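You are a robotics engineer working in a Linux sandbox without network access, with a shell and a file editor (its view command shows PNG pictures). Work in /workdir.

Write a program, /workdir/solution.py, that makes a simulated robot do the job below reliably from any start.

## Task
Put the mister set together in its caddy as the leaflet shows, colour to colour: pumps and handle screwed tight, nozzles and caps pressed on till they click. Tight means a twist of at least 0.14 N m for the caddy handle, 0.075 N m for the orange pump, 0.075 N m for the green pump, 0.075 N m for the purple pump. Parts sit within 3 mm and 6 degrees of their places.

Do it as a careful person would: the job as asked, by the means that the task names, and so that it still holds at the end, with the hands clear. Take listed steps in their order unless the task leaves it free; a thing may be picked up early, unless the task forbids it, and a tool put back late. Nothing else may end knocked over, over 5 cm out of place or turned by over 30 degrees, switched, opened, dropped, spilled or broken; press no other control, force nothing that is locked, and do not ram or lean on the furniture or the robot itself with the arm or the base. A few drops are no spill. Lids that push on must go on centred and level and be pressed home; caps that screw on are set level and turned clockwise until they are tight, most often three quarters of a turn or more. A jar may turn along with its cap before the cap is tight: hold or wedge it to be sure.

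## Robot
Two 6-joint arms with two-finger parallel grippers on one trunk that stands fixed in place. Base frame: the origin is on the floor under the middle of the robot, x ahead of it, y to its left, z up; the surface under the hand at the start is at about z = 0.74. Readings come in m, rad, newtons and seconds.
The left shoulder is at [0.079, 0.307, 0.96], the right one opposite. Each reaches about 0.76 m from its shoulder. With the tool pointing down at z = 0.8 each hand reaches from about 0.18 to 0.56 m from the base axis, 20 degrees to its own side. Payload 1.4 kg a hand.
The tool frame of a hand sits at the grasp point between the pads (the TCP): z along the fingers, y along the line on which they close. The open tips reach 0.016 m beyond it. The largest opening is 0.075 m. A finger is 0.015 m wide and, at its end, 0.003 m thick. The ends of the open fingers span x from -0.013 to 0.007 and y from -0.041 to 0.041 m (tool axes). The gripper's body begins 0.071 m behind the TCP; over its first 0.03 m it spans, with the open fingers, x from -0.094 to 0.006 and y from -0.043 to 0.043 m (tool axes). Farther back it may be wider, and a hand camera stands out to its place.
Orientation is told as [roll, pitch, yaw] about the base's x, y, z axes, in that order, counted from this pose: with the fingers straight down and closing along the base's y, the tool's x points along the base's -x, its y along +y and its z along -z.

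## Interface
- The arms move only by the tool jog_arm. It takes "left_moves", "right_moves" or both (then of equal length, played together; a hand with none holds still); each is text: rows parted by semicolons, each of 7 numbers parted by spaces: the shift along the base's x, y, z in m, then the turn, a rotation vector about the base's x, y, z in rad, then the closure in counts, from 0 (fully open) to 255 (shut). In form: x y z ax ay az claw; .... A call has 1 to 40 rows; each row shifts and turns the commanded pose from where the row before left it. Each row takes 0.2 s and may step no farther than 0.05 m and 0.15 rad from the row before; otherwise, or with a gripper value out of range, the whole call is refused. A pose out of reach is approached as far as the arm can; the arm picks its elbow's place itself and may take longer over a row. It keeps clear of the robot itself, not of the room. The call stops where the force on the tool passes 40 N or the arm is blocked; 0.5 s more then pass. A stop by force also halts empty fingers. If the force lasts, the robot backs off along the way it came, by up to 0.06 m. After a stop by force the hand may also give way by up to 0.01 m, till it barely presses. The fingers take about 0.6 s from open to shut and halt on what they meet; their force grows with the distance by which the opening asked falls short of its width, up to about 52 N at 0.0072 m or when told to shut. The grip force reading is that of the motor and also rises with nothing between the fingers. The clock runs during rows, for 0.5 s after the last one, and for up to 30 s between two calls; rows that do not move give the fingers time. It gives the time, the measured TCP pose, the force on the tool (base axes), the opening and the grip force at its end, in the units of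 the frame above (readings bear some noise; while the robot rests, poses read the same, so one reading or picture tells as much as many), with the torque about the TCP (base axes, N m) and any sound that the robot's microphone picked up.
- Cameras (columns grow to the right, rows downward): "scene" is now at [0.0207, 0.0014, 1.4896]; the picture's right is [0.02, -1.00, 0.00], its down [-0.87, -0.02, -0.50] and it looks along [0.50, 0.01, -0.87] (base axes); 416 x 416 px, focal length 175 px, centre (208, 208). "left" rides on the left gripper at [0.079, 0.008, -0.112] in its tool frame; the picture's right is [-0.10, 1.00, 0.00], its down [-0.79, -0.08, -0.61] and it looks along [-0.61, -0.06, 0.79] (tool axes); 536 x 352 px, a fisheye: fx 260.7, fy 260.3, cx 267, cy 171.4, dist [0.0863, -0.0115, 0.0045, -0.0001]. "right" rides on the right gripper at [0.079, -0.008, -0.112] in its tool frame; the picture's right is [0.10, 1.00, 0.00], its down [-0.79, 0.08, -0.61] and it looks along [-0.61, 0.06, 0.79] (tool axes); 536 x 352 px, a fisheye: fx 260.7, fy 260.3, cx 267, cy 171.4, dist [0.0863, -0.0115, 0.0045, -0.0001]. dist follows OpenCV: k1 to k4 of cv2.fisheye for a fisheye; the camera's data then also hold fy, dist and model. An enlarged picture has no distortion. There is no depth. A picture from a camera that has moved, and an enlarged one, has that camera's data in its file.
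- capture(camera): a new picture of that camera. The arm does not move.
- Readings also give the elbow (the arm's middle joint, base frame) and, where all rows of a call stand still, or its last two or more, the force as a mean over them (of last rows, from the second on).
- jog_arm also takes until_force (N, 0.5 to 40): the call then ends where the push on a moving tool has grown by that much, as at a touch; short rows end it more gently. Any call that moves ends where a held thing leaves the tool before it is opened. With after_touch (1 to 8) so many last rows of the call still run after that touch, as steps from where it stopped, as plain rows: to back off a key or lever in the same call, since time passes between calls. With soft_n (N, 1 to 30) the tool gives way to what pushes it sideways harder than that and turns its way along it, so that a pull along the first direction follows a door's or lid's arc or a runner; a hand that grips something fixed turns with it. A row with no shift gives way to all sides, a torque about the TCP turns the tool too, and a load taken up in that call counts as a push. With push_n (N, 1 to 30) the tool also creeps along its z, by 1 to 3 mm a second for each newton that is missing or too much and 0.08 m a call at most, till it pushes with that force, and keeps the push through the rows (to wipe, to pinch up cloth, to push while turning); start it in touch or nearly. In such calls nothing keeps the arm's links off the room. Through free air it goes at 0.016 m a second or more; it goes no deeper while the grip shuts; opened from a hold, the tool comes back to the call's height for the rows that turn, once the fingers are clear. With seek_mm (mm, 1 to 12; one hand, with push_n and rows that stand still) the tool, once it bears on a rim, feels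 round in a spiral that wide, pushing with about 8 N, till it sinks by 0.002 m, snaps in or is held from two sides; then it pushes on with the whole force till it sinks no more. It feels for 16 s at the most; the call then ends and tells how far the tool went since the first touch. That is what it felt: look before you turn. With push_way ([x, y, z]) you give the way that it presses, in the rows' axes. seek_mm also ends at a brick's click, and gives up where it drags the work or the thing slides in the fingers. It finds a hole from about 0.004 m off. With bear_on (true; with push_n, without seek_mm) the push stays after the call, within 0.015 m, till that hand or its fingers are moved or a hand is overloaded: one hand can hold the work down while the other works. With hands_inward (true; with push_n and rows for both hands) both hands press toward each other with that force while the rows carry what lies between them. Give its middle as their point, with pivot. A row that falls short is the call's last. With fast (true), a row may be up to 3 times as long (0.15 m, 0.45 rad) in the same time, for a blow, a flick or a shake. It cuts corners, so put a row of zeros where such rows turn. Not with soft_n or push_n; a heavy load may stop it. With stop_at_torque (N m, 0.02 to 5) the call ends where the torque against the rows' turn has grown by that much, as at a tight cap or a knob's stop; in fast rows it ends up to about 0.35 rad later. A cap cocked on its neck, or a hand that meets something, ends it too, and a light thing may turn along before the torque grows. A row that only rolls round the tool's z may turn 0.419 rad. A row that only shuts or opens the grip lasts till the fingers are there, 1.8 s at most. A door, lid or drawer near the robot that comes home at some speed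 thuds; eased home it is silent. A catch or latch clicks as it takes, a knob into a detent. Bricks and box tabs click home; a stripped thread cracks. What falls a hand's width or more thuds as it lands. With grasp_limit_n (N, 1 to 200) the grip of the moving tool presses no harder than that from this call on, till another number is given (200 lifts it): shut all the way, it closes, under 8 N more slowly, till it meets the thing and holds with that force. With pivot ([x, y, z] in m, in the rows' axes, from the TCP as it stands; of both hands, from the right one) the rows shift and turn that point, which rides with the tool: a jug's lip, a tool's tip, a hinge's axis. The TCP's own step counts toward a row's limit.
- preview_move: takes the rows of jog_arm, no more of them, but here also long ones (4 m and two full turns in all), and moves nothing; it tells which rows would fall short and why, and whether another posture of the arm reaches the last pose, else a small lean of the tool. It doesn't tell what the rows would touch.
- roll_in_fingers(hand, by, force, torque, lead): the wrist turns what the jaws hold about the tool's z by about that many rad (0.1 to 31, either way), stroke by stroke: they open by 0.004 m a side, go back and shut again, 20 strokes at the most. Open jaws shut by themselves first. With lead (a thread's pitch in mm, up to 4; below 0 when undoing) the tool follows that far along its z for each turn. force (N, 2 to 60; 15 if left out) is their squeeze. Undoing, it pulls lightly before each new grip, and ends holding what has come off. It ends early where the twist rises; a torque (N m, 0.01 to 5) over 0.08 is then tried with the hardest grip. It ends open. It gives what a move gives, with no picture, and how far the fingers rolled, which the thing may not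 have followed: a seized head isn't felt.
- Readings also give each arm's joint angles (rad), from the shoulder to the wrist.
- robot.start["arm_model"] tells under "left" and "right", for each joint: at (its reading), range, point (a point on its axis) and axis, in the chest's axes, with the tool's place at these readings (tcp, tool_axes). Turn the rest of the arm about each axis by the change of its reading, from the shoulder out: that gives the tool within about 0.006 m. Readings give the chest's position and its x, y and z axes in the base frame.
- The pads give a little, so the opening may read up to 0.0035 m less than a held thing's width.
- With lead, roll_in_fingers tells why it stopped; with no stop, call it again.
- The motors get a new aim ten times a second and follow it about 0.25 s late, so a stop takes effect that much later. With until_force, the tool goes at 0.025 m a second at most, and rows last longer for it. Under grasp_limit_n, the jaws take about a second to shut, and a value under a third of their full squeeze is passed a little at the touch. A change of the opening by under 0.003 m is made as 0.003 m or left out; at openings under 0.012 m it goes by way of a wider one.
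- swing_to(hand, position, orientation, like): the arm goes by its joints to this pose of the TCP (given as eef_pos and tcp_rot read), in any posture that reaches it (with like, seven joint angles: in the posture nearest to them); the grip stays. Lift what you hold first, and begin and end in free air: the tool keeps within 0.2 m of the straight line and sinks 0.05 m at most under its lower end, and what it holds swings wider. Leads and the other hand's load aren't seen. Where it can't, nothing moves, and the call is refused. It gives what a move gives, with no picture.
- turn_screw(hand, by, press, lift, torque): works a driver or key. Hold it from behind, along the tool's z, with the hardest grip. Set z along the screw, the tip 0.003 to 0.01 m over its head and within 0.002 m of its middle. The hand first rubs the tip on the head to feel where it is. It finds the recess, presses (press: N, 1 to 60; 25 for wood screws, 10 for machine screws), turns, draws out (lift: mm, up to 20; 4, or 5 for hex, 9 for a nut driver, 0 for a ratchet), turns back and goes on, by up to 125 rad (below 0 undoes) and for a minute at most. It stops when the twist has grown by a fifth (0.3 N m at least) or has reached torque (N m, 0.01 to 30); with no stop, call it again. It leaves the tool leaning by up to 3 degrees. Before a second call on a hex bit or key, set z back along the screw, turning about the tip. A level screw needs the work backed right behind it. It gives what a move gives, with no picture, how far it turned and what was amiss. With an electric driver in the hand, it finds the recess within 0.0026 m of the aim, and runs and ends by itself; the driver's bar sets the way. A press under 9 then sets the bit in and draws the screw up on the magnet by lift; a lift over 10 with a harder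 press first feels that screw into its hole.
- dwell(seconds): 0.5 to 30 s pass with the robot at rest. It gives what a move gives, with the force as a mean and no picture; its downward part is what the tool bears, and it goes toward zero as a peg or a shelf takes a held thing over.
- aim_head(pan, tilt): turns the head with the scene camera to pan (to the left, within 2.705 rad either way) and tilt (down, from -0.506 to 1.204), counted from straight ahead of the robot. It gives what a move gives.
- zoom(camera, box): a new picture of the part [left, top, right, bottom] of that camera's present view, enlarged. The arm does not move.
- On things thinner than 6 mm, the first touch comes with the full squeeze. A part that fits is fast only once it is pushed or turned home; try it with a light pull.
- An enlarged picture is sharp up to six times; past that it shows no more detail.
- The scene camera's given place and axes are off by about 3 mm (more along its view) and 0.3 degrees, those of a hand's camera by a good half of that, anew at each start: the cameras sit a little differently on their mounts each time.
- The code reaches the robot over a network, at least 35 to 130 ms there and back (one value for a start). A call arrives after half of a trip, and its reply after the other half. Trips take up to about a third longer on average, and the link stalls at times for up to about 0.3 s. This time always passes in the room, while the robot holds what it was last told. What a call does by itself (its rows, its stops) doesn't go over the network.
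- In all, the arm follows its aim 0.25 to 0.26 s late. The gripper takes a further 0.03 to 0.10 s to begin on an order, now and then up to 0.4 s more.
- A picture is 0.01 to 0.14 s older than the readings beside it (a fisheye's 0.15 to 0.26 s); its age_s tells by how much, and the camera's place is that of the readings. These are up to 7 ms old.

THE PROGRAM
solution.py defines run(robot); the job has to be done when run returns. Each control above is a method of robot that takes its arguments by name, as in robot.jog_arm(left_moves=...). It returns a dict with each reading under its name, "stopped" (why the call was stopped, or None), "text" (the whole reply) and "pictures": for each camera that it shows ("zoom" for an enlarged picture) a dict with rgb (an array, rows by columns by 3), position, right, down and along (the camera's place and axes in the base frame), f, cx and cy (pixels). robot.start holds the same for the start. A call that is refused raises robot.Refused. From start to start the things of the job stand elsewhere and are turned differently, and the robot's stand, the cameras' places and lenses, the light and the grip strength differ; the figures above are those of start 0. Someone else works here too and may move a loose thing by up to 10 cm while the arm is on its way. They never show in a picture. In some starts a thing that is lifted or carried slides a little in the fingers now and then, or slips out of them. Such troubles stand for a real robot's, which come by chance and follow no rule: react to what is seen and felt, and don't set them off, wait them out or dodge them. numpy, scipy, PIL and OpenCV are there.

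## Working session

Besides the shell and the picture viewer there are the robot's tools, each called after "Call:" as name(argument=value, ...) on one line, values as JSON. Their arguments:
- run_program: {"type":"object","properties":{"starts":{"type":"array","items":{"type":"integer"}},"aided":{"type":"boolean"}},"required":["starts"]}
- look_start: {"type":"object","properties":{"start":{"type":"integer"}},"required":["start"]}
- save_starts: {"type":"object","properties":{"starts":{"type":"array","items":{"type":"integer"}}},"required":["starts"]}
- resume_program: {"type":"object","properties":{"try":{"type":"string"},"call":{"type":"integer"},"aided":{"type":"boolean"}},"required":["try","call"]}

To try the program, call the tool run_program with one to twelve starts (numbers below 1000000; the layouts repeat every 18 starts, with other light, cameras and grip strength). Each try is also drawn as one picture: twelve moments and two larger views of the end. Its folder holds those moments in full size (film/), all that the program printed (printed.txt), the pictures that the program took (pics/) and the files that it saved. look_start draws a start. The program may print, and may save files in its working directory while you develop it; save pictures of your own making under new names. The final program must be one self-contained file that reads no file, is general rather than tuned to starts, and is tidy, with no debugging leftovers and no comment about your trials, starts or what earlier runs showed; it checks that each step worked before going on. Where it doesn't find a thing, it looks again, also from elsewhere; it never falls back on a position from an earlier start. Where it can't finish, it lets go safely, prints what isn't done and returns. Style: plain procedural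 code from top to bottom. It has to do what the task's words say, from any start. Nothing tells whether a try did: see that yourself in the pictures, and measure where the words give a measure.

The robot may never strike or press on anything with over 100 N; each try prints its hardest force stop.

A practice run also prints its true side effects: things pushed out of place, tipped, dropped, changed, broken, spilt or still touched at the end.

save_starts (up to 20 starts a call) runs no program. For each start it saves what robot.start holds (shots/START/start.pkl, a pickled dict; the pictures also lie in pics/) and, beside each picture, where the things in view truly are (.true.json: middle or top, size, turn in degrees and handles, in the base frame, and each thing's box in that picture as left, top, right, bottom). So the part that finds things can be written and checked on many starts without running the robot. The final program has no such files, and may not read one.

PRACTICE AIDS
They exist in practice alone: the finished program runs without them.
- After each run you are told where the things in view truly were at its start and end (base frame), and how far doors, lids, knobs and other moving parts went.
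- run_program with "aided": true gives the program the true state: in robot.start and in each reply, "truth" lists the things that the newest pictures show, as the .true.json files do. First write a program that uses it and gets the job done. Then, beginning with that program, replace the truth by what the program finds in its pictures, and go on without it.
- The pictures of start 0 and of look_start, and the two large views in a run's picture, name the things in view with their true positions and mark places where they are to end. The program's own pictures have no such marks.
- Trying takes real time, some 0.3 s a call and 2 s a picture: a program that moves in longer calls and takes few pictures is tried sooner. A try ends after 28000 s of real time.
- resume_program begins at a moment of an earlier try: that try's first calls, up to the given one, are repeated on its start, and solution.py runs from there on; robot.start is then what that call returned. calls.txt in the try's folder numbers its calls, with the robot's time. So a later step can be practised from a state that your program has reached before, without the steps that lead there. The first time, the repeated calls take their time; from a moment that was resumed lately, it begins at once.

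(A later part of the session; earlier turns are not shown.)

View /workdir/tmp/sheet.png

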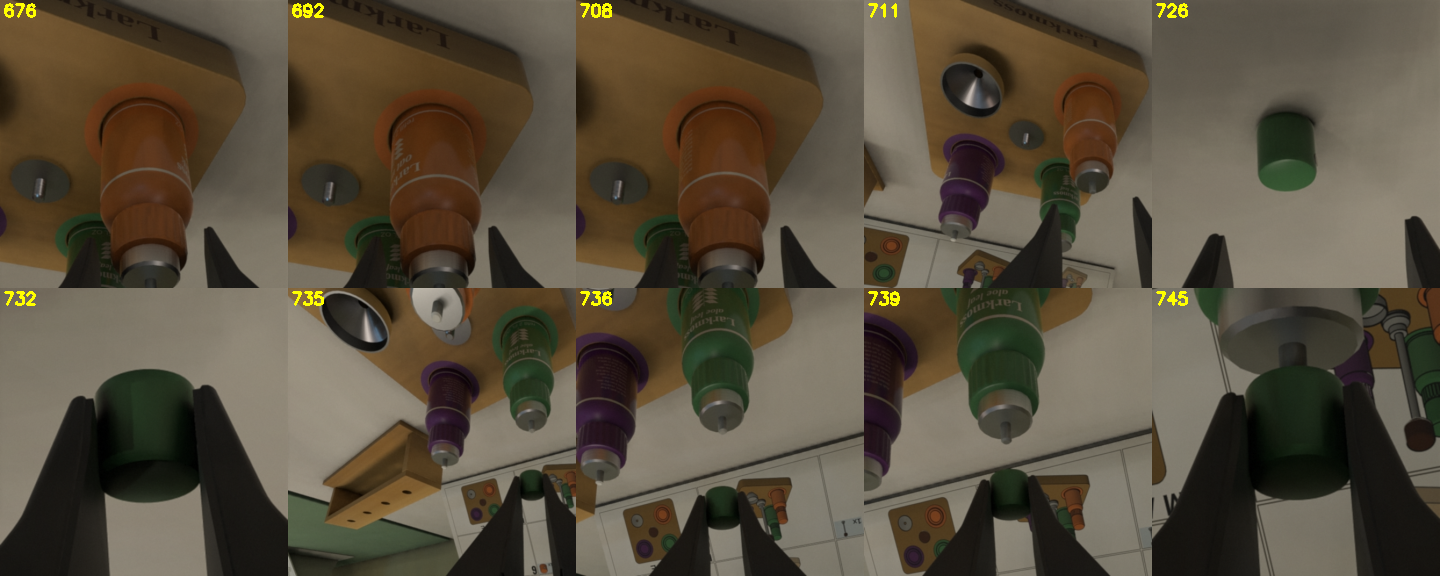

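```bash
cd /workdir && cmp solution.py src_bak_073/solution_073.py && echo same && grep -n "^def " src/p*.py | wc -l && grep -n "def free_hand\|def enter\|def comes_free\|def fit_\|def press_\|def lift" src/p*.py; ls
```

```text
same
219
src/p4_vision.py:185:def fit_widely(view, pieces, pose, frame, spread, reach, others=(), starts=14):
src/p5_calibration.py:83:def fit_caddy(view, reach):
src/p7_survey.py:154:def fit_resting(view, name, pose, reach, doubt, known=False):
src/p8_handling.py:406:def lift(hand, height):
src/p9_assembly.py:84:def enter(hand, name, spin):
src/p9_assembly.py:200:def press_home(hand, name, touch):
src/p9_assembly.py:223:def comes_free(hand, name):
src/p9_assembly.py:235:def press_on(hand, name):
src/p9_assembly.py:285:def press_again(name):
src/p9_assembly.py:520:def free_hand(hand):
__pycache__
exp
pics
runs
shots
solution.py
src
src_bak_039
src_bak_040
src_bak_042
src_bak_043
src_bak_044
src_bak_046
src_bak_050
src_bak_052
src_bak_053
src_bak_057
src_bak_058
src_bak_062
src_bak_064
src_bak_066
src_bak_073
start0
tmp
tools
```

```bash
cd /workdir && sed -n 1,330p src/p9_assembly.py
```

```text
# ---------------------------------------------------------------- setting a part on its seat

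# For each kind: the height of its place over its seat's foot; how far above that place it begins its way down, passes
# over its seat, meets the seat's mouth and comes to rest by itself; and the step by which it feels for the mouth.
FITS = {kind: dict(zip(('place', 'rise', 'clear', 'mouth', 'rest', 'step'), np.array(heights) * MM)) for kind, heights in {
    'funnel': (9, 50, 17, 16.8, 0, 1.2), 'bottle': (9, 50, 17.6, 17.5, 0, 1.2), 'pump': (17.5, 95, 65.2, 10.2, 6, 3.0),
    'nozzle': (79.2, 40, 7.7, 7.55, 7.5, 0.9), 'cap': (71, 52, 22, 8.3, 8, 1.0), 'handle': (28.4, 42, 12.6, 12.3, 4, 1.6)}.items()}
# Steps ahead of the camera, the way in which a picture tells least, and across.
SEARCH = ((0, 0), (-1, 0), (1, 0), (0, 0), (-2, 0), (2, 0), (-0.5, -0.6), (0.5, 0.6), (-0.5, 0.6), (0.5, -0.6), (-3, 0), (3, 0))
PUSH_GRIPS = {'nozzle': 45, 'cap': 35}


def seat_of(name):
    kind, colour = PARTS[name]
    return {'pump': '%s bottle' % colour, 'nozzle': '%s pump' % colour, 'cap': '%s pump' % colour}.get(kind, 'caddy')


def place_of(name):
    kind, colour = PARTS[name]
    across = {'bottle': SOCKETS.get(colour), 'funnel': FUNNEL_HOLE}.get(kind, (0, 0))
    return things[seat_of(name)]['pose'] @ shift([*across, FITS[kind]['place']])


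def stack_under(name):
    """The parts that are set in the socket where this one belongs, from the bottle up."""
    below = itertools.takewhile(lambda other: other != name, PARTS)
    return [other for other in below if PARTS[other][1] == PARTS[name][1] and other in things and things[other]['state'] == 'set']


def moved_to(pose, place):
    """A round part's pose, brought to a place with as little turning as it needs."""
    pose = swing(pose[:3, 2], place[:3, 2]) @ pose
    return shift(place[:3, 3] - pose[:3, 3]) @ pose


def refit_caddy(view, reach):
    """Fit the caddy to a picture, starting from where it would stand level on the table. Tells how well it shows."""
    before = things['caddy']['pose']
    before = standing_at([*before[:2, 3], heading(before[:, 0])], world['table'])
    pose, share, _ = fit(view, [('caddy', np.eye(4))], before, before @ shift(UP * CADDY_TOP),
                         [reach, reach, 1 * MM, 0.002, 0.002, 5 * reach], reach, others_than('caddy'))
    if share > 0.6:
        set_caddy(pose)
    return share


def glance_at_caddy(hand):
    refit_caddy(look(hand, apply(things['caddy']['pose'], UP * CADDY_TOP), 0.11), 6 * MM)


def refit_seat(view, name, reach):
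    """Fit what a part goes on to a picture: the caddy, or the stack in its socket. Tells how well it shows."""
    if seat_of(name) == 'caddy':
        return refit_caddy(view, reach)
    stack = stack_under(name)
    pieces = [(things[part]['kind'], inverse(things[stack[0]]['pose']) @ things[part]['pose']) for part in stack]
    socket = place_of(stack[0])
    pose, share, _ = fit(view, pieces, socket, socket, [1.5 * MM, 1.5 * MM, 1 * MM, 0.008, 0.008, 0], reach, others_than(*stack))
    if share > 0.5:
        for part, (_, inner) in zip(stack, pieces):
            things[part]['pose'] = pose @ inner
    return share


def look_at_seat(hand, name):
    """A picture of a part together with its seat."""
    ends = np.array([middle_of(things[name]), place_of(name)[:3, 3] - UP * 15 * MM])
    return look(hand, ends.mean(0), length(ends[1] - ends[0]) / 2 + (70 if seat_of(name) == 'caddy' else 30) * MM)


def check_both(hand, name, reach):
    """Measure the held part and its seat in one picture."""
    view = look_at_seat(hand, name)
    check_load(hand, view)
    if refit_seat(view, name, reach) < 0.5 and in_picture(view, project(view, place_of(name)[:3, 3]), 40):
        raise Trouble('the seat of the %s is not where it was' % name)


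def lip_of(name):
    """The point of a part, in its own frame, that meets the seat's mouth."""
    return UP * (56 * MM if things[name]['kind'] == 'pump' else 0)


def enter(hand, name, spin):
    """Bring a held part down on its seat. Plunges that end in the air show by how much the aim must be trimmed."""
    arm, kind, lip = arms[hand], things[name]['kind'], lip_of(name)
    heights = FITS[kind]
    lead = lead_down(hand, shift(UP * heights['mouth']) @ spin @ inverse(arm['hold']))
    trim = np.zeros(3)

    def go_to(height, drop):
        goal = shift(offset) @ moved_to(spin, place_of(name)) @ shift(UP * height)
        plunge(hand, shift(trim) @ goal @ inverse(arm['hold']), max(drop, height_over_place(name) - height), lead)
        miss = apply(things[name]['pose'], lip) - apply(goal, lip)
        say('   plunge to %.1f' % (height * 1000), 'miss', miss * 1000, 'trim', trim * 1000)
        if max(length(miss), length(trim)) > 14 * MM:
            raise Trouble('the %s is held up on its way down' % name)
        return miss

    ahead, correction = level(heading(spin[:3, 3] - camera_now(hand)[:3, 3])), np.zeros(3)
    for attempt, (out, across) in enumerate(SEARCH[:1] * (kind in PUSH_GRIPS) + SEARCH):
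        wanted = (out * ahead + across * np.cross(UP, ahead)) * heights['step']
        offset = wanted + correction
        say('  attempt', name, attempt, 'correction %.1f %.1f' % (correction @ ahead * 1000, np.cross(ahead, correction)[2] * 1000))
        if attempt == 0:
            trim = trim - go_to(heights['clear'] + 13 * MM, 18 * MM)
        trim = trim - go_to(heights['clear'] + 6 * MM, 18 * MM) * (0.8 if attempt == 0 else 0.3)
        check_both(hand, name, 4 * MM)
        if kind == 'pump' and any(go_to(heights['clear'] - depth, 18 * MM)[2] > 4 * MM for depth in (8 * MM, 24 * MM)):
            continue
        for count in range(5):
            miss = go_to(heights['mouth'] + 4.5 * MM, 18 * MM)
            trim = trim - 0.5 * miss
            if length(miss[:2]) < (0.45 + 0.1 * count) * MM and abs(miss[2]) < 2 * MM:
                break
        if kind in PUSH_GRIPS:
            miss = go_to(heights['mouth'] - 1.5 * MM, 24 * MM)
            squeeze(hand, PUSH_GRIPS[kind])
            sink(hand, 0, arm['hold'][:3, 3], 2)
            arm['touch'] = tool_now(hand)
            aside = press_on(hand, name)
            if aside is None:
                return
            correction = correction - 0.7 * (aside - wanted - miss * [1, 1, 0])
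            if length(correction) > 6 * MM:
                correction = -correction / 3  # a part that sinks behind its seat looks like one that is short of it
        else:
            go_to(heights['mouth'] - (3 if kind == 'pump' else 6.5) * MM, 27 * MM)
            arm['swing'] = LOOSE_SWING
            if kind == 'handle':
                check_both(hand, name, 4 * MM)
            if kind == 'pump' or over_seat(name, 6 * MM) < heights['mouth'] - 3.5 * MM:
                sink(hand, max(height_over_place(name) - heights['rest'], 0), apply(arm['hold'], lip), 3)
                return
        arm['swing'] = LOOSE_SWING
    raise Trouble('the %s does not go in' % name)


def height_over_place(name):
    return apply(inverse(place_of(name)), things[name]['pose'][:3, 3])[2]


def shows_on_seat(view, name, heights, needed=0.5):
    """Fit a part that has been left on its seat at one of some heights to a picture. Tells whether it shows there."""
    if not view:
        return False
    refit_seat(view, name, 5 * MM)
    starts = [place_of(name) @ shift(UP * height) for height in heights]
    others = others_than(name, *stack_under(name)[1:])
    pose, share, _ = max((fit(view, [(things[name]['kind'], np.eye(4))], start, start, [0.5 * MM, 0.5 * MM, 2 * MM, 0.02, 0.02, 0],
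                              3 * MM, others) for start in starts), key=lambda result: result[1])
    say('  inspect', name, 'off', apply(inverse(place_of(name)), pose[:3, 3]) * 1000, 'tilt %.1f' % np.degrees(angle_between(pose[:3, 2], UP)), 'share %.2f' % share)
    if share > needed:
        things[name]['pose'] = pose
    return share > needed


def side_view(name, yaw=0.0):
    """A picture of a part on its seat, as nearly as may be at an angle to the line on which the fingers closed on it."""
    return close_view(name, 0.11 if seat_of(name) == 'caddy' else 0.045, 10 * apply(turn(UP * yaw), things[name]['pinch']))


def is_on_seat(name):
    """Whether a part that did not show on its seat shows there plainly from one of two other sides."""
    heights = np.linspace(0, FITS[things[name]['kind']]['mouth'], 3)
    return any(shows_on_seat(side_view(name, yaw), name, heights, 0.65) for yaw in (-np.pi / 4, np.pi / 4))


def inspect(hand, name, heights, may_leave=False):
    """Look at a part on its seat, from elsewhere too if need be and the hand may leave. Gives its height over its place."""
    things[name]['pose'] = place_of(name) @ shift(UP * heights[0])
    if not (shows_on_seat(look_at_seat(hand, name), name, heights) or may_leave and shows_on_seat(side_view(name), name, heights)):
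        things[name]['doubted'] = True
        raise Trouble('the %s does not show on its seat' % name)
    return height_over_place(name)


def seen_on_seat(hand, name, lifted=0.0):
    """Where a held part is from its place, by a picture alone, which holds also while a load bends the arm.

    The picture gives a sight line. Gives its point nearest to the seat's axis, where the part is if it is centred,
    and how far the part is aside if it rests on its seat's mouth.
    """
    view = look_at_seat(hand, name)
    check_load(hand, view)
    seat, place = stack_under(name), place_of(name)
    pieces = [(things[part]['kind'], inverse(place) @ things[part]['pose']) for part in seat]
    pose, share, _ = max((fit(view, pieces, start, start, [5 * MM] * 3 + [0.03] * 3, 11 * MM, others_than(*seat), 0)
                          for start in (place, shift(UP * lifted) @ place)[:1 + (lifted > 0)]), key=lambda result: result[1])
    if share < 0.5:
        raise Trouble('the seat of the %s does not show' % name)
    eye, foot = apply(place @ inverse(pose), [view['eye'], things[name]['pose'][:3, 3]]) - place[:3, 3]
    ray = unit(foot - eye)
    over = foot - ray * (foot[:2] @ ray[:2]) / (ray[:2] @ ray[:2])
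    beyond = np.clip((FITS[things[name]['kind']]['mouth'] - over[2]) * ray[2] / (ray[2] ** 2 + 0.03), -4 * MM, 4 * MM)
    say('   seen height %.1f beyond %.1f across %.1f dep %.0f' % (over[2] * 1000, beyond * 1000, np.cross(unit(ray * [1, 1, 0]), over)[2] * 1000, -np.degrees(np.arcsin(ray[2]))))
    return over, (over + beyond * ray) * [1, 1, 0]


def press_home(hand, name, touch):
    """Press a held part down harder and harder till it snaps. Tells whether it has been pressed in full.

    Given the height at which the part touched, stop early unless it gives way from there along the seat's axis.
    """
    arm = arms[hand]
    aim, load, caught = arm['aim'], bearing(hand, arm['q'], arm['hold'][:3, 3], 1.0), True
    for force in range(3, PUSHES[things[name]['kind']] + 1, 3):
        try:
            send(hand, np.linspace(arm['aim'], aim + force * load, 4)[1:])
        except Stopped:
            break
        say('   press', force, world['reading'][hand + '_ft_force'], 'height %.1f' % (height_over_place(name) * 1000))
        if force == 9 and touch is not None and not arm['snapped']:
            over = seen_on_seat(hand, name)[0]
            caught = over[2] < touch - 0.7 * MM and length(over[:2]) < (0.7 if things[name]['kind'] == 'nozzle' else 2) * MM
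        if arm['snapped'] or not caught:
            break
    send(hand, np.linspace(arm['aim'], aim, force // 4 + 2)[1:])
    things[name]['presses'] = things[name].get('presses', 0) + caught
    return caught or arm['snapped']


def comes_free(hand, name):
    """Lift a held part a little and tell whether its seat stays behind; if that comes along, put both back."""
    arm = arms[hand]
    height = min(seen_on_seat(hand, name)[0][2], FITS[things[name]['kind']]['mouth'] + 2 * MM)
    glide(hand, shift(UP * 12 * MM) @ arm['touch'], 0.3, learn=False)
    if seen_on_seat(hand, name, 12 * MM)[0][2] > height + 3 * MM:
        arm['touch'] = None
        return True
    glide(hand, arm['touch'], 0.3, learn=False)
    return False


def press_on(hand, name):
    """Press home a held part that touches its seat. If it is not centred, lift it off and give how far it was aside.

    A nozzle that is pressed hard off centre jams on the stem, so it has to be seen to give way first, or to hold on.
    """
    kind = things[name]['kind']
    for tugs in range(3):
        over, aside = seen_on_seat(hand, name)
        sure = tugs == 2 or kind == 'cap' and over[2] < FITS[kind]['mouth'] - 3 * MM
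        if (tugs or kind == 'cap' or length(aside) < 2.5 * MM) and press_home(hand, name, None if sure else over[2]):
            return None
        if comes_free(hand, name):
            break
    return aside


def count_as_set(name):
    things[name].update(state='set', pose=place_of(name))


def leave_on_seat(hand, name):
    """Let go of a part on its seat, and see how it sits."""
    thing = things[name]
    kind, heights = thing['kind'], FITS[thing['kind']]
    highest = {'pump': 14 * MM, 'handle': 7.5 * MM}.get(kind, 4.5 * MM)
    if kind in PUSH_GRIPS and not arms[hand]['snapped']:
        highest = 1.8 * MM if thing.get('presses', 0) > 1 else -np.inf
    thing.update({'out of sight': True, 'seen closely': True})
    let_go(hand, 'started' if kind in PUSHES else 'loose')
    back_off(hand)
    height = inspect(hand, name, [heights['rest'] * (kind in THREADS), heights['mouth']], may_leave=True)
    if height > highest or angle_between(thing['pose'][:3, 2], UP) > 0.09:
        thing['state'] = 'started' if kind in (*PUSH_GRIPS, 'pump') else 'loose'
        raise Trouble('the %s has not gone home' % name)
    if kind not in THREADS:
        count_as_set(name)


def set_on_seat(hand, name, spin):
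    """Bring a held part to its seat and leave it there, pushed home unless it is to be screwed."""
    hover = shift(UP * FITS[things[name]['kind']]['rise']) @ spin @ inverse(arms[hand]['hold'])
    travel(hand, motor_angles(hand, hover)[0], pace=0.7)
    rest(hand)
    if seat_of(name) != 'caddy':
        glance_at_caddy(hand)
    check_both(hand, name, 8 * MM)
    enter(hand, name, spin)
    leave_on_seat(hand, name)


def press_again(name):
    """Take hold of a part that has not gone home and press it home, or else lift it off."""
    hand = grasp(name)
    squeeze(hand, PUSH_GRIPS[things[name]['kind']])
    if press_on(hand, name) is None:
        leave_on_seat(hand, name)
    else:
        lift(hand, 30 * MM)


def lean_of(name):
    """By how much a part on its seat has swung about the line on which the fingers closed; a look along that line shows it."""
    view = side_view(name)
    if not view or refit_seat(view, name, 6 * MM) < 0.5:
        return 0.0
    place = things[name]['pose'] = place_of(name)
    pose, share, _ = fit(view, [(things[name]['kind'], np.eye(4))], place, place @ shift(UP * 4 * MM),
                         [0.4 * MM, 0.4 * MM, 1 * MM, 0.12, 0.12, 0], 3 * MM, others_than(name, *stack_under(name)[1:]))
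    ahead = level(heading(place[:3, 3] - view['eye']))
    say('  lean', name, '%.1f' % np.degrees(np.cross(ahead, pose[:3, 2])[2]), 'share %.2f along %.2f' % (share, ahead @ things[name]['pinch']))
    return abs(np.cross(ahead, pose[:3, 2])[2]) * (share > 0.5)


def set_upright(name):
    """Right a nozzle that leans on its stem by squeezing it between upright pads, and press it down again."""
    pinch = things[name]['pinch']
    for _ in range(2):
        if lean_of(name) < 0.06:
            return
        hand = grasp(name)
        squeeze(hand, PUSH_GRIPS['nozzle'])
        sink(hand, 0, arms[hand]['hold'][:3, 3], 15)
        let_go(hand, 'set')
        things[name].update(pose=place_of(name), pinch=pinch)
        back_off(hand)


# ---------------------------------------------------------------- screwing

# For each kind: the thread's pitch.
THREADS = {'pump': 3 * MM, 'handle': 1 * MM}
STROKE_STEP = np.radians(6)


def turning_hold(kind, lean):
    """The hold for turning a part. On a pump the fingertips keep high on the collar, lest they drag the bottle by its shoulder."""
```

```bash
cd /workdir && sed -n 330,700p src/p9_assembly.py
```

```text
    """The hold for turning a part. On a pump the fingertips keep high on the collar, lest they drag the bottle by its shoulder."""
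    tips = (FINGER_TIP - PADS[2]) * np.cos(lean) + (FINGER[0, 2] - PADS[0]) * abs(np.sin(lean))
    return hold_for(kind, lean, height=SHAPES[kind]['coloured'][0] + 4 * MM + tips if kind == 'pump' else None)


def plan_strokes(name):
    """The hand, and its poses about the foot of a part, for the longest easy stroke clockwise."""
    kind, foot = things[name]['kind'], shift(place_of(name)[:3, 3] + UP * FITS[things[name]['kind']]['rest'] / 2)
    best = (-np.inf, None, None)
    for hand, lean in itertools.product(HANDS, np.radians(np.arange(-20, 61, 10))):
        yaws = azimuth_from(hand, foot[:3, 3]) + np.arange(np.pi, -np.pi, -STROKE_STEP)
        tools = np.array([turn(UP * yaw) for yaw in yaws]) @ inverse(turning_hold(kind, lean))
        cost = strain_of(hand, foot @ tools, GRIPS[kind][1] + 12 * MM, around(name), 12 * MM, push=PUSHES[kind])
        q = motor_angles(hand, foot @ tools)[0]
        cost[1:][np.abs(np.diff(q, axis=0)).max(1) > 0.4] = np.inf
        for count in range(4, 19):
            windows = np.lib.stride_tricks.sliding_window_view(cost, count + 1)
            scores = 5 * np.log(count) - (windows.max(1) + windows.mean(1)) / 2
            if scores.max() > best[0]:
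                best = (scores.max(), hand, tools[np.argmax(scores):][:count + 1])
                note = (np.degrees(lean), count * 6, windows[np.argmax(scores)].max())  # dev
    if best[1] is None:
        raise Cramped('neither hand has room to turn the %s' % name, foot[:3, 3])
    say(' strokes', name, best[1], 'lean %.0f sweep %d cost %.1f' % note)
    return best[1:]


def stroke_once(hand, name, tools, grip, push, **stop):
    """Grip a part, turn it while bearing down, let go and turn back. Gives the angle turned, and whether the twist stopped it."""
    arm, kind = arms[hand], things[name]['kind']
    tools = shift(things[name]['pose'][:3, 3]) @ tools
    axis = things[name]['pose'][:3, 3] + UP * GRIPS[kind][0]
    point = apply(inverse(tools[0]), axis)
    path = motor_angles(hand, tools)[0]
    follow(hand, [path[0]], 0.3, learn=False)
    if not squeeze(hand, grip, GRIPS[kind][1]):
        raise Trouble('the fingers have missed the %s' % name)
    pressed = path + bearing(hand, path, point, push)
    pressed += np.clip(np.gradient(pressed, axis=0) / 0.003, -1, 1) * arm['band'] - arm['bias']
    send(hand, np.linspace(arm['aim'], pressed[0], push // 5 + 2)[1:])
    before = tool_now(hand)
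    try:
        reading = send(hand, pressed[1:], **stop)
    except Stopped as stopped:
        reading = stopped.args[1]
        if not stop or 'orque' not in str(reading['stopped']):
            raise
    turned = -rotation_vector(tool_now(hand) @ inverse(before))[2]
    say('   stroke grip %d push %d: turned %.0f twist %.3f' % (grip, push, np.degrees(turned), twist_of(reading, hand, axis)), reading['stopped'],
        'at', (apply(tool_now(hand), point) - axis) * 1000, 'F', reading[hand + '_ft_force'])
    end = np.argmin(length(path - arm['q']))
    send(hand, np.linspace(arm['aim'], arm['q'] - arm['bias'], push // 5 + 2)[1:])
    open_to(hand, GRIPS[kind][1] + 12 * MM)
    follow(hand, path[end::-1], 0.8, learn=False)
    return turned, bool(reading['stopped'])


def screw_pump(hand, name, tools):
    """Run a pump down on its bottle, then tighten it while bearing down so hard that the bottle holds in its socket.

    It counts as tight once it has sunk no more over two rounds of such strokes.
    """
    heights, turned, hard_rounds = [inspect(hand, name, [height_over_place(name)])], things[name].get('turned', 0.0), 0
    while hard_rounds < 2 or heights[-3] - heights[-1] > 0.55 * MM:
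        if turned > np.radians(3400):
            raise Trouble('the %s does not run down its thread' % name)
        down = heights[-1] < 2.5 * MM
        push = PUSHES['pump'] if down else min(6 + 6 * int(turned / np.radians(400)), PUSHES['pump'])
        angle = 0.0
        while angle < np.radians(130):
            angle += max(stroke_once(hand, name, tools, 45 if push > 10 else 25, push)[0], STROKE_STEP)
        turned = things[name]['turned'] = turned + angle
        hard_rounds += down and turned > np.radians(750)
        heights.append(inspect(hand, name, [max(heights[-1] - angle / (2 * np.pi) * THREADS['pump'], 0), heights[-1]]))
    if heights[-1] > 2.8 * MM:
        raise Trouble('the %s is not down on its bottle' % name)


def screw_handle(hand, name, tools):
    """Turn the handle till two strokes in a row end early against a firm twist."""
    thing = things[name]
    turned, checked, firm, limit = thing.get('turned', 0.0), -np.inf, 0, 0.17
    while firm < 2:
        if turned > np.radians(3000) or limit > 0.45:
            raise Trouble('the handle does not come tight')
        height = max(FITS['handle']['rest'] - turned / (2 * np.pi) * THREADS['handle'], 0)
        if turned > checked + np.radians(240):
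            checked = turned
            inspect(hand, name, [height])
        thing['pose'] = place_of(name) @ shift(UP * height)
        angle, stopped = stroke_once(hand, name, tools, 26 if turned < np.radians(1900) else 40, PUSHES['handle'],
                                     stop_at_torque=limit + 0.05 * firm)
        turned = thing['turned'] = turned + max(angle, STROKE_STEP)
        firm = firm + 1 if stopped and turned > np.radians(1000) else 0
        limit += 0.04 * (stopped and not firm)
    if inspect(hand, name, [0.0]) > 2.5 * MM:
        raise Trouble('the handle is not down on the caddy')


def screw(name):
    hand, tools = plan_strokes(name)
    kind = things[name]['kind']
    start = shift(things[name]['pose'][:3, 3]) @ tools[0]
    take_turn(hand)
    open_to(hand, GRIPS[kind][1] + 16 * MM)
    travel(hand, motor_angles(hand, shift(unit(UP - start[:3, 2]) * 40 * MM) @ start)[0])
    rest(hand)
    glance_at_caddy(hand)
    inspect(hand, name, [height_over_place(name)])
    arms[hand]['goal'] = shift(things[name]['pose'][:3, 3]) @ tools[0]
    glide(hand, arms[hand]['goal'], 0.3)
    (screw_pump if kind == 'pump' else screw_handle)(hand, name, tools)
    count_as_set(name)
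    back_off(hand)
    glance_at_caddy(hand)


# ---------------------------------------------------------------- the job

def is_set(name):
    return name in things and things[name]['state'] == 'set'


def cost_of_taking(name):
    return min([option['cost'] for option in grasps_of(name, False) or grasps_of(name, True)], default=HOPELESS)


def fenced_in(name):
    """Whether a part would be much harder to take than now, once its turn has come and the caddy has filled."""
    now, cost = dict(things), cost_of_taking(name)
    for other, (kind, colour) in PARTS.items():
        if other != name and STEPS.index(kind) <= STEPS.index(PARTS[name][0]):
            things[other] = dict(new_thing(kind, place_of(other), colour), state='set')
    later = cost_of_taking(name)
    things.clear()
    things.update(now)
    say('  fence', name, 'now %.0f later %.0f' % (cost, later))
    return later > max(AWKWARD, cost + REGRASP_COST)


def clear_the_way():
    """Move aside those parts near the caddy that it would fence in."""
    for name, (kind, _) in PARTS.items():
        if (kind in STEPS[2:] and name in things and things[name]['state'] == 'loose' and not things[name].get('moved')
                and distance_to(things['caddy'], middle_of(things[name])) < 0.12 and fenced_in(name)):
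            move_aside(name)


def make_room(name, point):
    """Check on a part for which the hands find no room at a point, and move aside the loose part that is nearest to that point."""
    if name in things and things[name]['state'] == 'loose':
        make_sure_of(name)
    near = [(float(distance_to(thing, point)), other) for other, thing in things.items()
            if other in PARTS and other != name and thing['state'] == 'loose' and not thing.get('moved')]
    if near and min(near)[0] < 0.2:
        move_aside(min(near)[1])


def put_in(name):
    """Take a part from wherever it is to its place, putting it down on the way where one grasp will not do."""
    if holder() and arms[holder()]['load'] != name:
        move_aside(arms[holder()]['load'])
    if name not in things:
        survey([name], 6)
    if name not in things:
        world['fallen'].add(name)
        raise Trouble('the %s is not to be seen' % name)
    if things[name]['state'] == 'loose':
        things[name]['aside'] = False
    if things[name]['state'] == 'started' and things[name]['kind'] in PUSH_GRIPS:
        press_again(name)
    for _ in range(4):
        if things[name]['state'] in ('loose', 'held'):
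            hand = holder() or pick(name)
            pose, on_seat = plan_put(hand, name)
            (set_on_seat if on_seat else put_down)(hand, name, pose)
    if things[name]['state'] == 'started':
        screw(name)
    if not is_set(name):
        raise Trouble('the %s does not get to its place' % name)
    if things[name]['kind'] == 'nozzle':
        set_upright(name)


def over_seat(name, leeway):
    """How high a part is over its place, if it is within some leeway of the line up from there."""
    foot = apply(inverse(place_of(name)), things[name]['pose'][:3, 3]) if seat_of(name) in things else np.ones(3)
    return foot[2] if length(foot[:2]) < leeway and foot[2] > -20 * MM else np.inf


def free_hand(hand):
    """Bring a hand out of where it got into trouble. It keeps what it holds, unless that may be caught on its seat.

    A part that does not show in the fingers, or gives trouble twice in one hold, is to be put down and looked at anew.
    """
    arm, name = arms[hand], arms[hand]['load']
    if name and not still_held(hand):
        let_go(hand, 'loose')
        forget(name)
    elif name and arm['touch'] is not None:
        glide(hand, arm['touch'], 0.3, learn=False)
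        let_go(hand, 'started')
        things[name]['pose'] = place_of(name) @ shift(UP * FITS[things[name]['kind']]['mouth'] / 2)
    elif name:
        lift(hand, max(40 * MM, FITS[things[name]['kind']]['rise'] - over_seat(name, 30 * MM)))
        arm['setbacks'] += 1
        if not refit_load(hand, look_at(hand, name, 10 * MM)) or arm['setbacks'] > 1:
            things[name].update({'aside': True, 'way up': np.zeros(3)})
    if not arm['load'] and tool_now(hand)[2, 3] < world['table'] + 0.2:
        open_to(hand, min(arm['width'] + 8 * MM, FULL_OPENING))
        back_off(hand)


def recover():
    """After a trouble: shun the poses that led to it, get the hands clear and look at the table again."""
    for hand in HANDS:
        arms[hand]['barred'].append(arms[hand]['goal'])
        free_hand(hand)
    survey([], 0)
    for name in [name for name, thing in things.items() if thing.pop('doubted', False)]:
        if not is_on_seat(name):
            forget(name)
            survey([], 0)


def attempt(step, *arguments):
    """Run a step. Gives the trouble that it ran into, if any."""
    try:
        step(*arguments)
    except (Trouble, world['robot'].Refused, LookupError, TypeError, ValueError, cv2.error) as trouble:
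        print('Trouble:', trouble.args[0] if isinstance(trouble, Trouble) else repr(trouble))
        say('TROUBLE' if isinstance(trouble, Trouble) else 'TROUBLE CRASH ' + _tb.format_exc(), trouble.args[0], _tb.format_exc().count(', in ') and [line.split(', in ')[-1] for line in _tb.format_exc().split('\n') if ', in ' in line])
        return trouble
    return None


def went_well(step, *arguments):
    """Run a step, and recover if it runs into trouble."""
    world['trouble'] = attempt(step, *arguments)
    for _ in range(3 if world['trouble'] else 0):
        if not attempt(recover):
            break
    return not world['trouble']


def assemble():
    """Put in the parts step by step, those for the far sockets first, turning to another when one gives trouble."""
    tries, step = dict.fromkeys(PARTS, 0), STEPS[0]
    for _ in range(3):
        if went_well(clear_the_way):
            break
    while not all(map(is_set, PARTS)):
        kind = next(PARTS[name][0] for name in PARTS if not is_set(name))
        if kind != step:
            step = kind
            went_well(survey, [], 0)
        held = holder() and arms[holder()]['load']
        name = min((name for name in PARTS if PARTS[name][0] == kind and not is_set(name)),
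                   key=lambda name: (name != held, tries[name], -length(place_of(name)[:2, 3])))
        if tries[name] == 7:
            return
        tries[name] += 1
        if not went_well(put_in, name) and isinstance(world['trouble'], Cramped) and tries[name] > 1:
            went_well(make_room, name, world['trouble'].args[1])


def run(robot):
    start_up(robot)
    if any(not attempt(get_ready) for _ in range(4)):
        assemble()
    for _ in range(2):
        if holder():
            went_well(move_aside, arms[holder()]['load'])
    for hand in HANDS:
        if arms[hand]['load']:
            attempt(let_go, hand, 'loose')
        attempt(park, hand)
    undone = [name for name in PARTS if not is_set(name)]
    print('Not done: ' + ', '.join(undone) if undone else 'The mister set is together.')
```

```bash
cd /workdir && ls runs | tail -3; ls runs/073* | head -20; d=$(ls -d runs/073*/*278* 2>/dev/null || ls -d runs/*073*278*); echo $d; cat $d/printed.txt | head -40; sed -n 672,696p $d/calls.txt | cut -c1-260
```

```text
073_start278
073_start279
073_start280
runs/073_start268:
calls.txt
film
film.png
pics
printed.txt
solution.py

runs/073_start270:
calls.txt
film
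film.png
pics
printed.txt
solution.py

runs/073_start271:
calls.txt
film
film.png
runs/073_start278
Trouble: the green nozzle is held up on its way down
Trouble: the seat of the green nozzle is not where it was
Trouble: the seat of the green nozzle is not where it was
Trouble: the seat of the green nozzle is not where it was
Trouble: the seat of the green nozzle is not where it was
Trouble: the seat of the green nozzle is not where it was
Trouble: the left arm stopped: stopped in row 9 (left hand): the held thing left the tool; the commanded pose is now the measured one
Not done: green nozzle, orange cap, green cap, purple cap, handle
672 1225.8 s jog_arm
673 1227.3 s jog_arm
674 1229.5 s jog_arm
675 1231.1 s jog_arm
676 1231.8 s jog_arm
677 1231.9 s zoom
678 1235.1 s jog_arm
679 1235.9 s jog_arm
680 1236.0 s zoom
681 1236.1 s zoom
682 1238.6 s jog_arm
683 1240.9 s jog_arm
684 1241.0 s zoom
685 1243.5 s jog_arm
686 1245.8 s jog_arm
687 1248.2 s jog_arm
688 1249.8 s jog_arm
689 1250.6 s jog_arm
690 1250.6 s zoom
691 1256.8 s jog_arm
692 1256.8 s zoom
693 1256.9 s zoom
694 1257.0 s zoom
695 1257.0 s zoom
696 1257.1 s zoom
```

```bash
cd /workdir && sed -n 330,520p src/p8_handling.py
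```

```text
def check_load(hand, view):
    if not refit_load(hand, view):
        raise Trouble('the %s is not in the hand as it should be' % arms[hand]['load'])


def make_sure_of(name):
    if not look_closely(name):
        world['fallen'].add(name)
        raise Trouble('the %s is not where it seemed to be' % name)


def hover_at(name):
    """Bring a hand in front of a part and look at the part again. Gives the grasp, or nothing if it will no longer do."""
    if is_lying(things[name]['pose']) and not things[name].get('seen closely'):
        make_sure_of(name)
    thing = things[name]
    if (thing['kind'] in MOUTHS and name in world['fallen'] and thing['state'] == 'loose'
            and thing.get('way up', np.zeros(3)) @ thing['pose'][:3, 2] < 0.9):
        find_mouth(name)
    if thing['state'] != 'loose':
        thing['pose'] = moved_to(thing['pose'], place_of(name) @ shift(UP * height_over_place(name)))
    plan = plan_pick(name)
    hand, before = plan['hand'], thing['pose']
    take_turn(hand)
    open_to(hand, FULL_OPENING if plan['opening'] > 45 * MM else plan['opening'] + 15 * MM)
    travel(hand, motor_angles(hand, plan['tool'] @ shift(-UP * STAND_OFF))[0])
    open_to(hand, plan['opening'])
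    if thing['state'] != 'loose':
        thing['pose'] = shift(UP * (inspect(hand, name, [height_over_place(name)]))) @ place_of(name)
    elif not refit_resting(look_at(hand, name, 25 * MM), name) and not thing.get('seen closely'):
        return make_sure_of(name)
    tool = moved_to(before, thing['pose']) @ inverse(before) @ plan['tool']
    near = length(six_of(inverse(plan['tool']) @ tool) * [1, 1, 1, 0.05, 0.05, 0.05]) < 15 * MM
    if near and np.isfinite(strain_of(hand, tool[None], plan['opening'] - 3 * MM, around(name))[0]):
        return dict(plan, tool=tool)
    return None


def grasp(name):
    """Take hold of a part. Gives the hand that holds it."""
    plan = hover_at(name) or hover_at(name) or hover_at(name)
    if not plan:
        raise Trouble('the %s keeps moving' % name)
    hand, thing = plan['hand'], things[name]
    trim = np.zeros(3)
    for back, pace in ((25 * MM, 0.5), (0, 0.3), (0, 0.3)):
        goal = plan['tool'] @ shift(-UP * back)
        glide(hand, shift(trim) @ goal, pace)
        miss = (tool_now(hand) - goal)[:3, 3]
        say('   reach miss', miss * 1000)
        if length(miss) > 4.5 * MM:
            trim = np.clip(trim - 0.8 * miss, -10 * MM, 10 * MM)
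        elif not back:
            break
    squeeze(hand, GRIPS[thing['kind']][2], plan['span'])
    hold = inverse(tool_now(hand)) @ thing['pose']
    off_centre = apply(hold, apply(inverse(plan['hold']), PADS) * UP)[1]
    standing = thing['state'] == 'loose' and thing['kind'] != 'funnel' and not is_lying(thing['pose'])
    arms[hand].update(load=name, hold=squared(shift([0, -off_centre, 0]) @ hold), span=plan['span'], lost=False, snapped=False, setbacks=0,
                      swing=FIRM_SWING if standing else LOOSE_SWING, touch=None if thing['state'] == 'loose' else tool_now(hand))
    thing['state'] = 'held'
    if not still_held(hand):
        raise Trouble('the fingers have missed the %s' % name)
    world['searched'][name].clear()
    return hand


def pick(name):
    hand = grasp(name)
    lift(hand, 40 * MM)
    check_load(hand, look_at(hand, name, 5 * MM))
    return hand


def lift(hand, height):
    arm = arms[hand]
    follow(hand, way_out(hand, tool_now(hand), arm['width'], arm['load'], arm['hold'], height)[1], 0.4)
    rest(hand)


def let_go(hand, state):
    """Ease off whatever the hand presses with, and open it."""
    arm = arms[hand]
    follow(hand, [arm['q']], learn=False)
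    things[arm['load']].update(state=state, pinch=tool_now(hand)[:3, 1])
    arm.update(load=None, touch=None)
    open_to(hand, arm['width'] + 10 * MM)


def back_off(hand):
    """Draw the open fingers back from a part, by the way that is clearest."""
    tool = tool_now(hand)
    paths = [line(hand, tool, shift(unit(up * UP - tool[:3, 2]) * 45 * MM) @ tool) for up in (1, 0, 10)]
    balls = balls_now(hand)
    gaps = [min(clearance(hand, path, balls, (), -10 * MM).min(), 2 * MM) + min(room.min(), 0) for path, room in paths]
    follow(hand, paths[np.argmax(gaps)][0], 0.5)
    rest(hand)


def settled(kind, pose):
    """The resting pose that is nearest to the pose in which a part is let go over the table."""
    tilt = min(SHAPES[kind]['tilts'], key=lambda tilt: abs(tilt - angle_between(pose[:3, 2], UP)))
    return at_rest(kind, np.r_[coloured_axis(kind, pose)[0, :2], world['table']], heading(pose[:, 2]), tilt)


def put_down(hand, name, pose):
    """Set a held part down on the table; from a little higher if it does not show how it sits in the fingers."""
    arm = arms[hand]
    travel(hand, motor_angles(hand, shift(UP * STAND_OFF) @ pose @ inverse(arm['hold']))[0], pace=0.7)
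    rest(hand)
    unseen = not refit_load(hand, look_at(hand, name, 5 * MM))
    tool = shift(UP * 12 * MM * unseen) @ moved_to(things[name]['pose'], pose) @ inverse(arm['hold'])
    lead = lead_down(hand, tool)
    plunge(hand, shift(UP * 10 * MM) @ tool, STAND_OFF - 10 * MM, lead)
    miss = tool_now(hand)[2, 3] - tool[2, 3] - 10 * MM
    plunge(hand, shift(-UP * (miss + 2 * MM)) @ tool, 21 * MM, lead)
    things[name].update({'out of sight': False, 'seen closely': True, 'aside': False})
    let_go(hand, 'loose')
    things[name]['pose'] = settled(things[name]['kind'], things[name]['pose'])
    back_off(hand)
    refit_resting(look_at(hand, name, 25 * MM), name)


def move_aside(name):
    """Put a part down where it is easy to get at and in nothing's way."""
    things[name].update(aside=True, moved=True)
    hand = holder() or pick(name)
    put_down(hand, name, plan_put(hand, name)[0])
```

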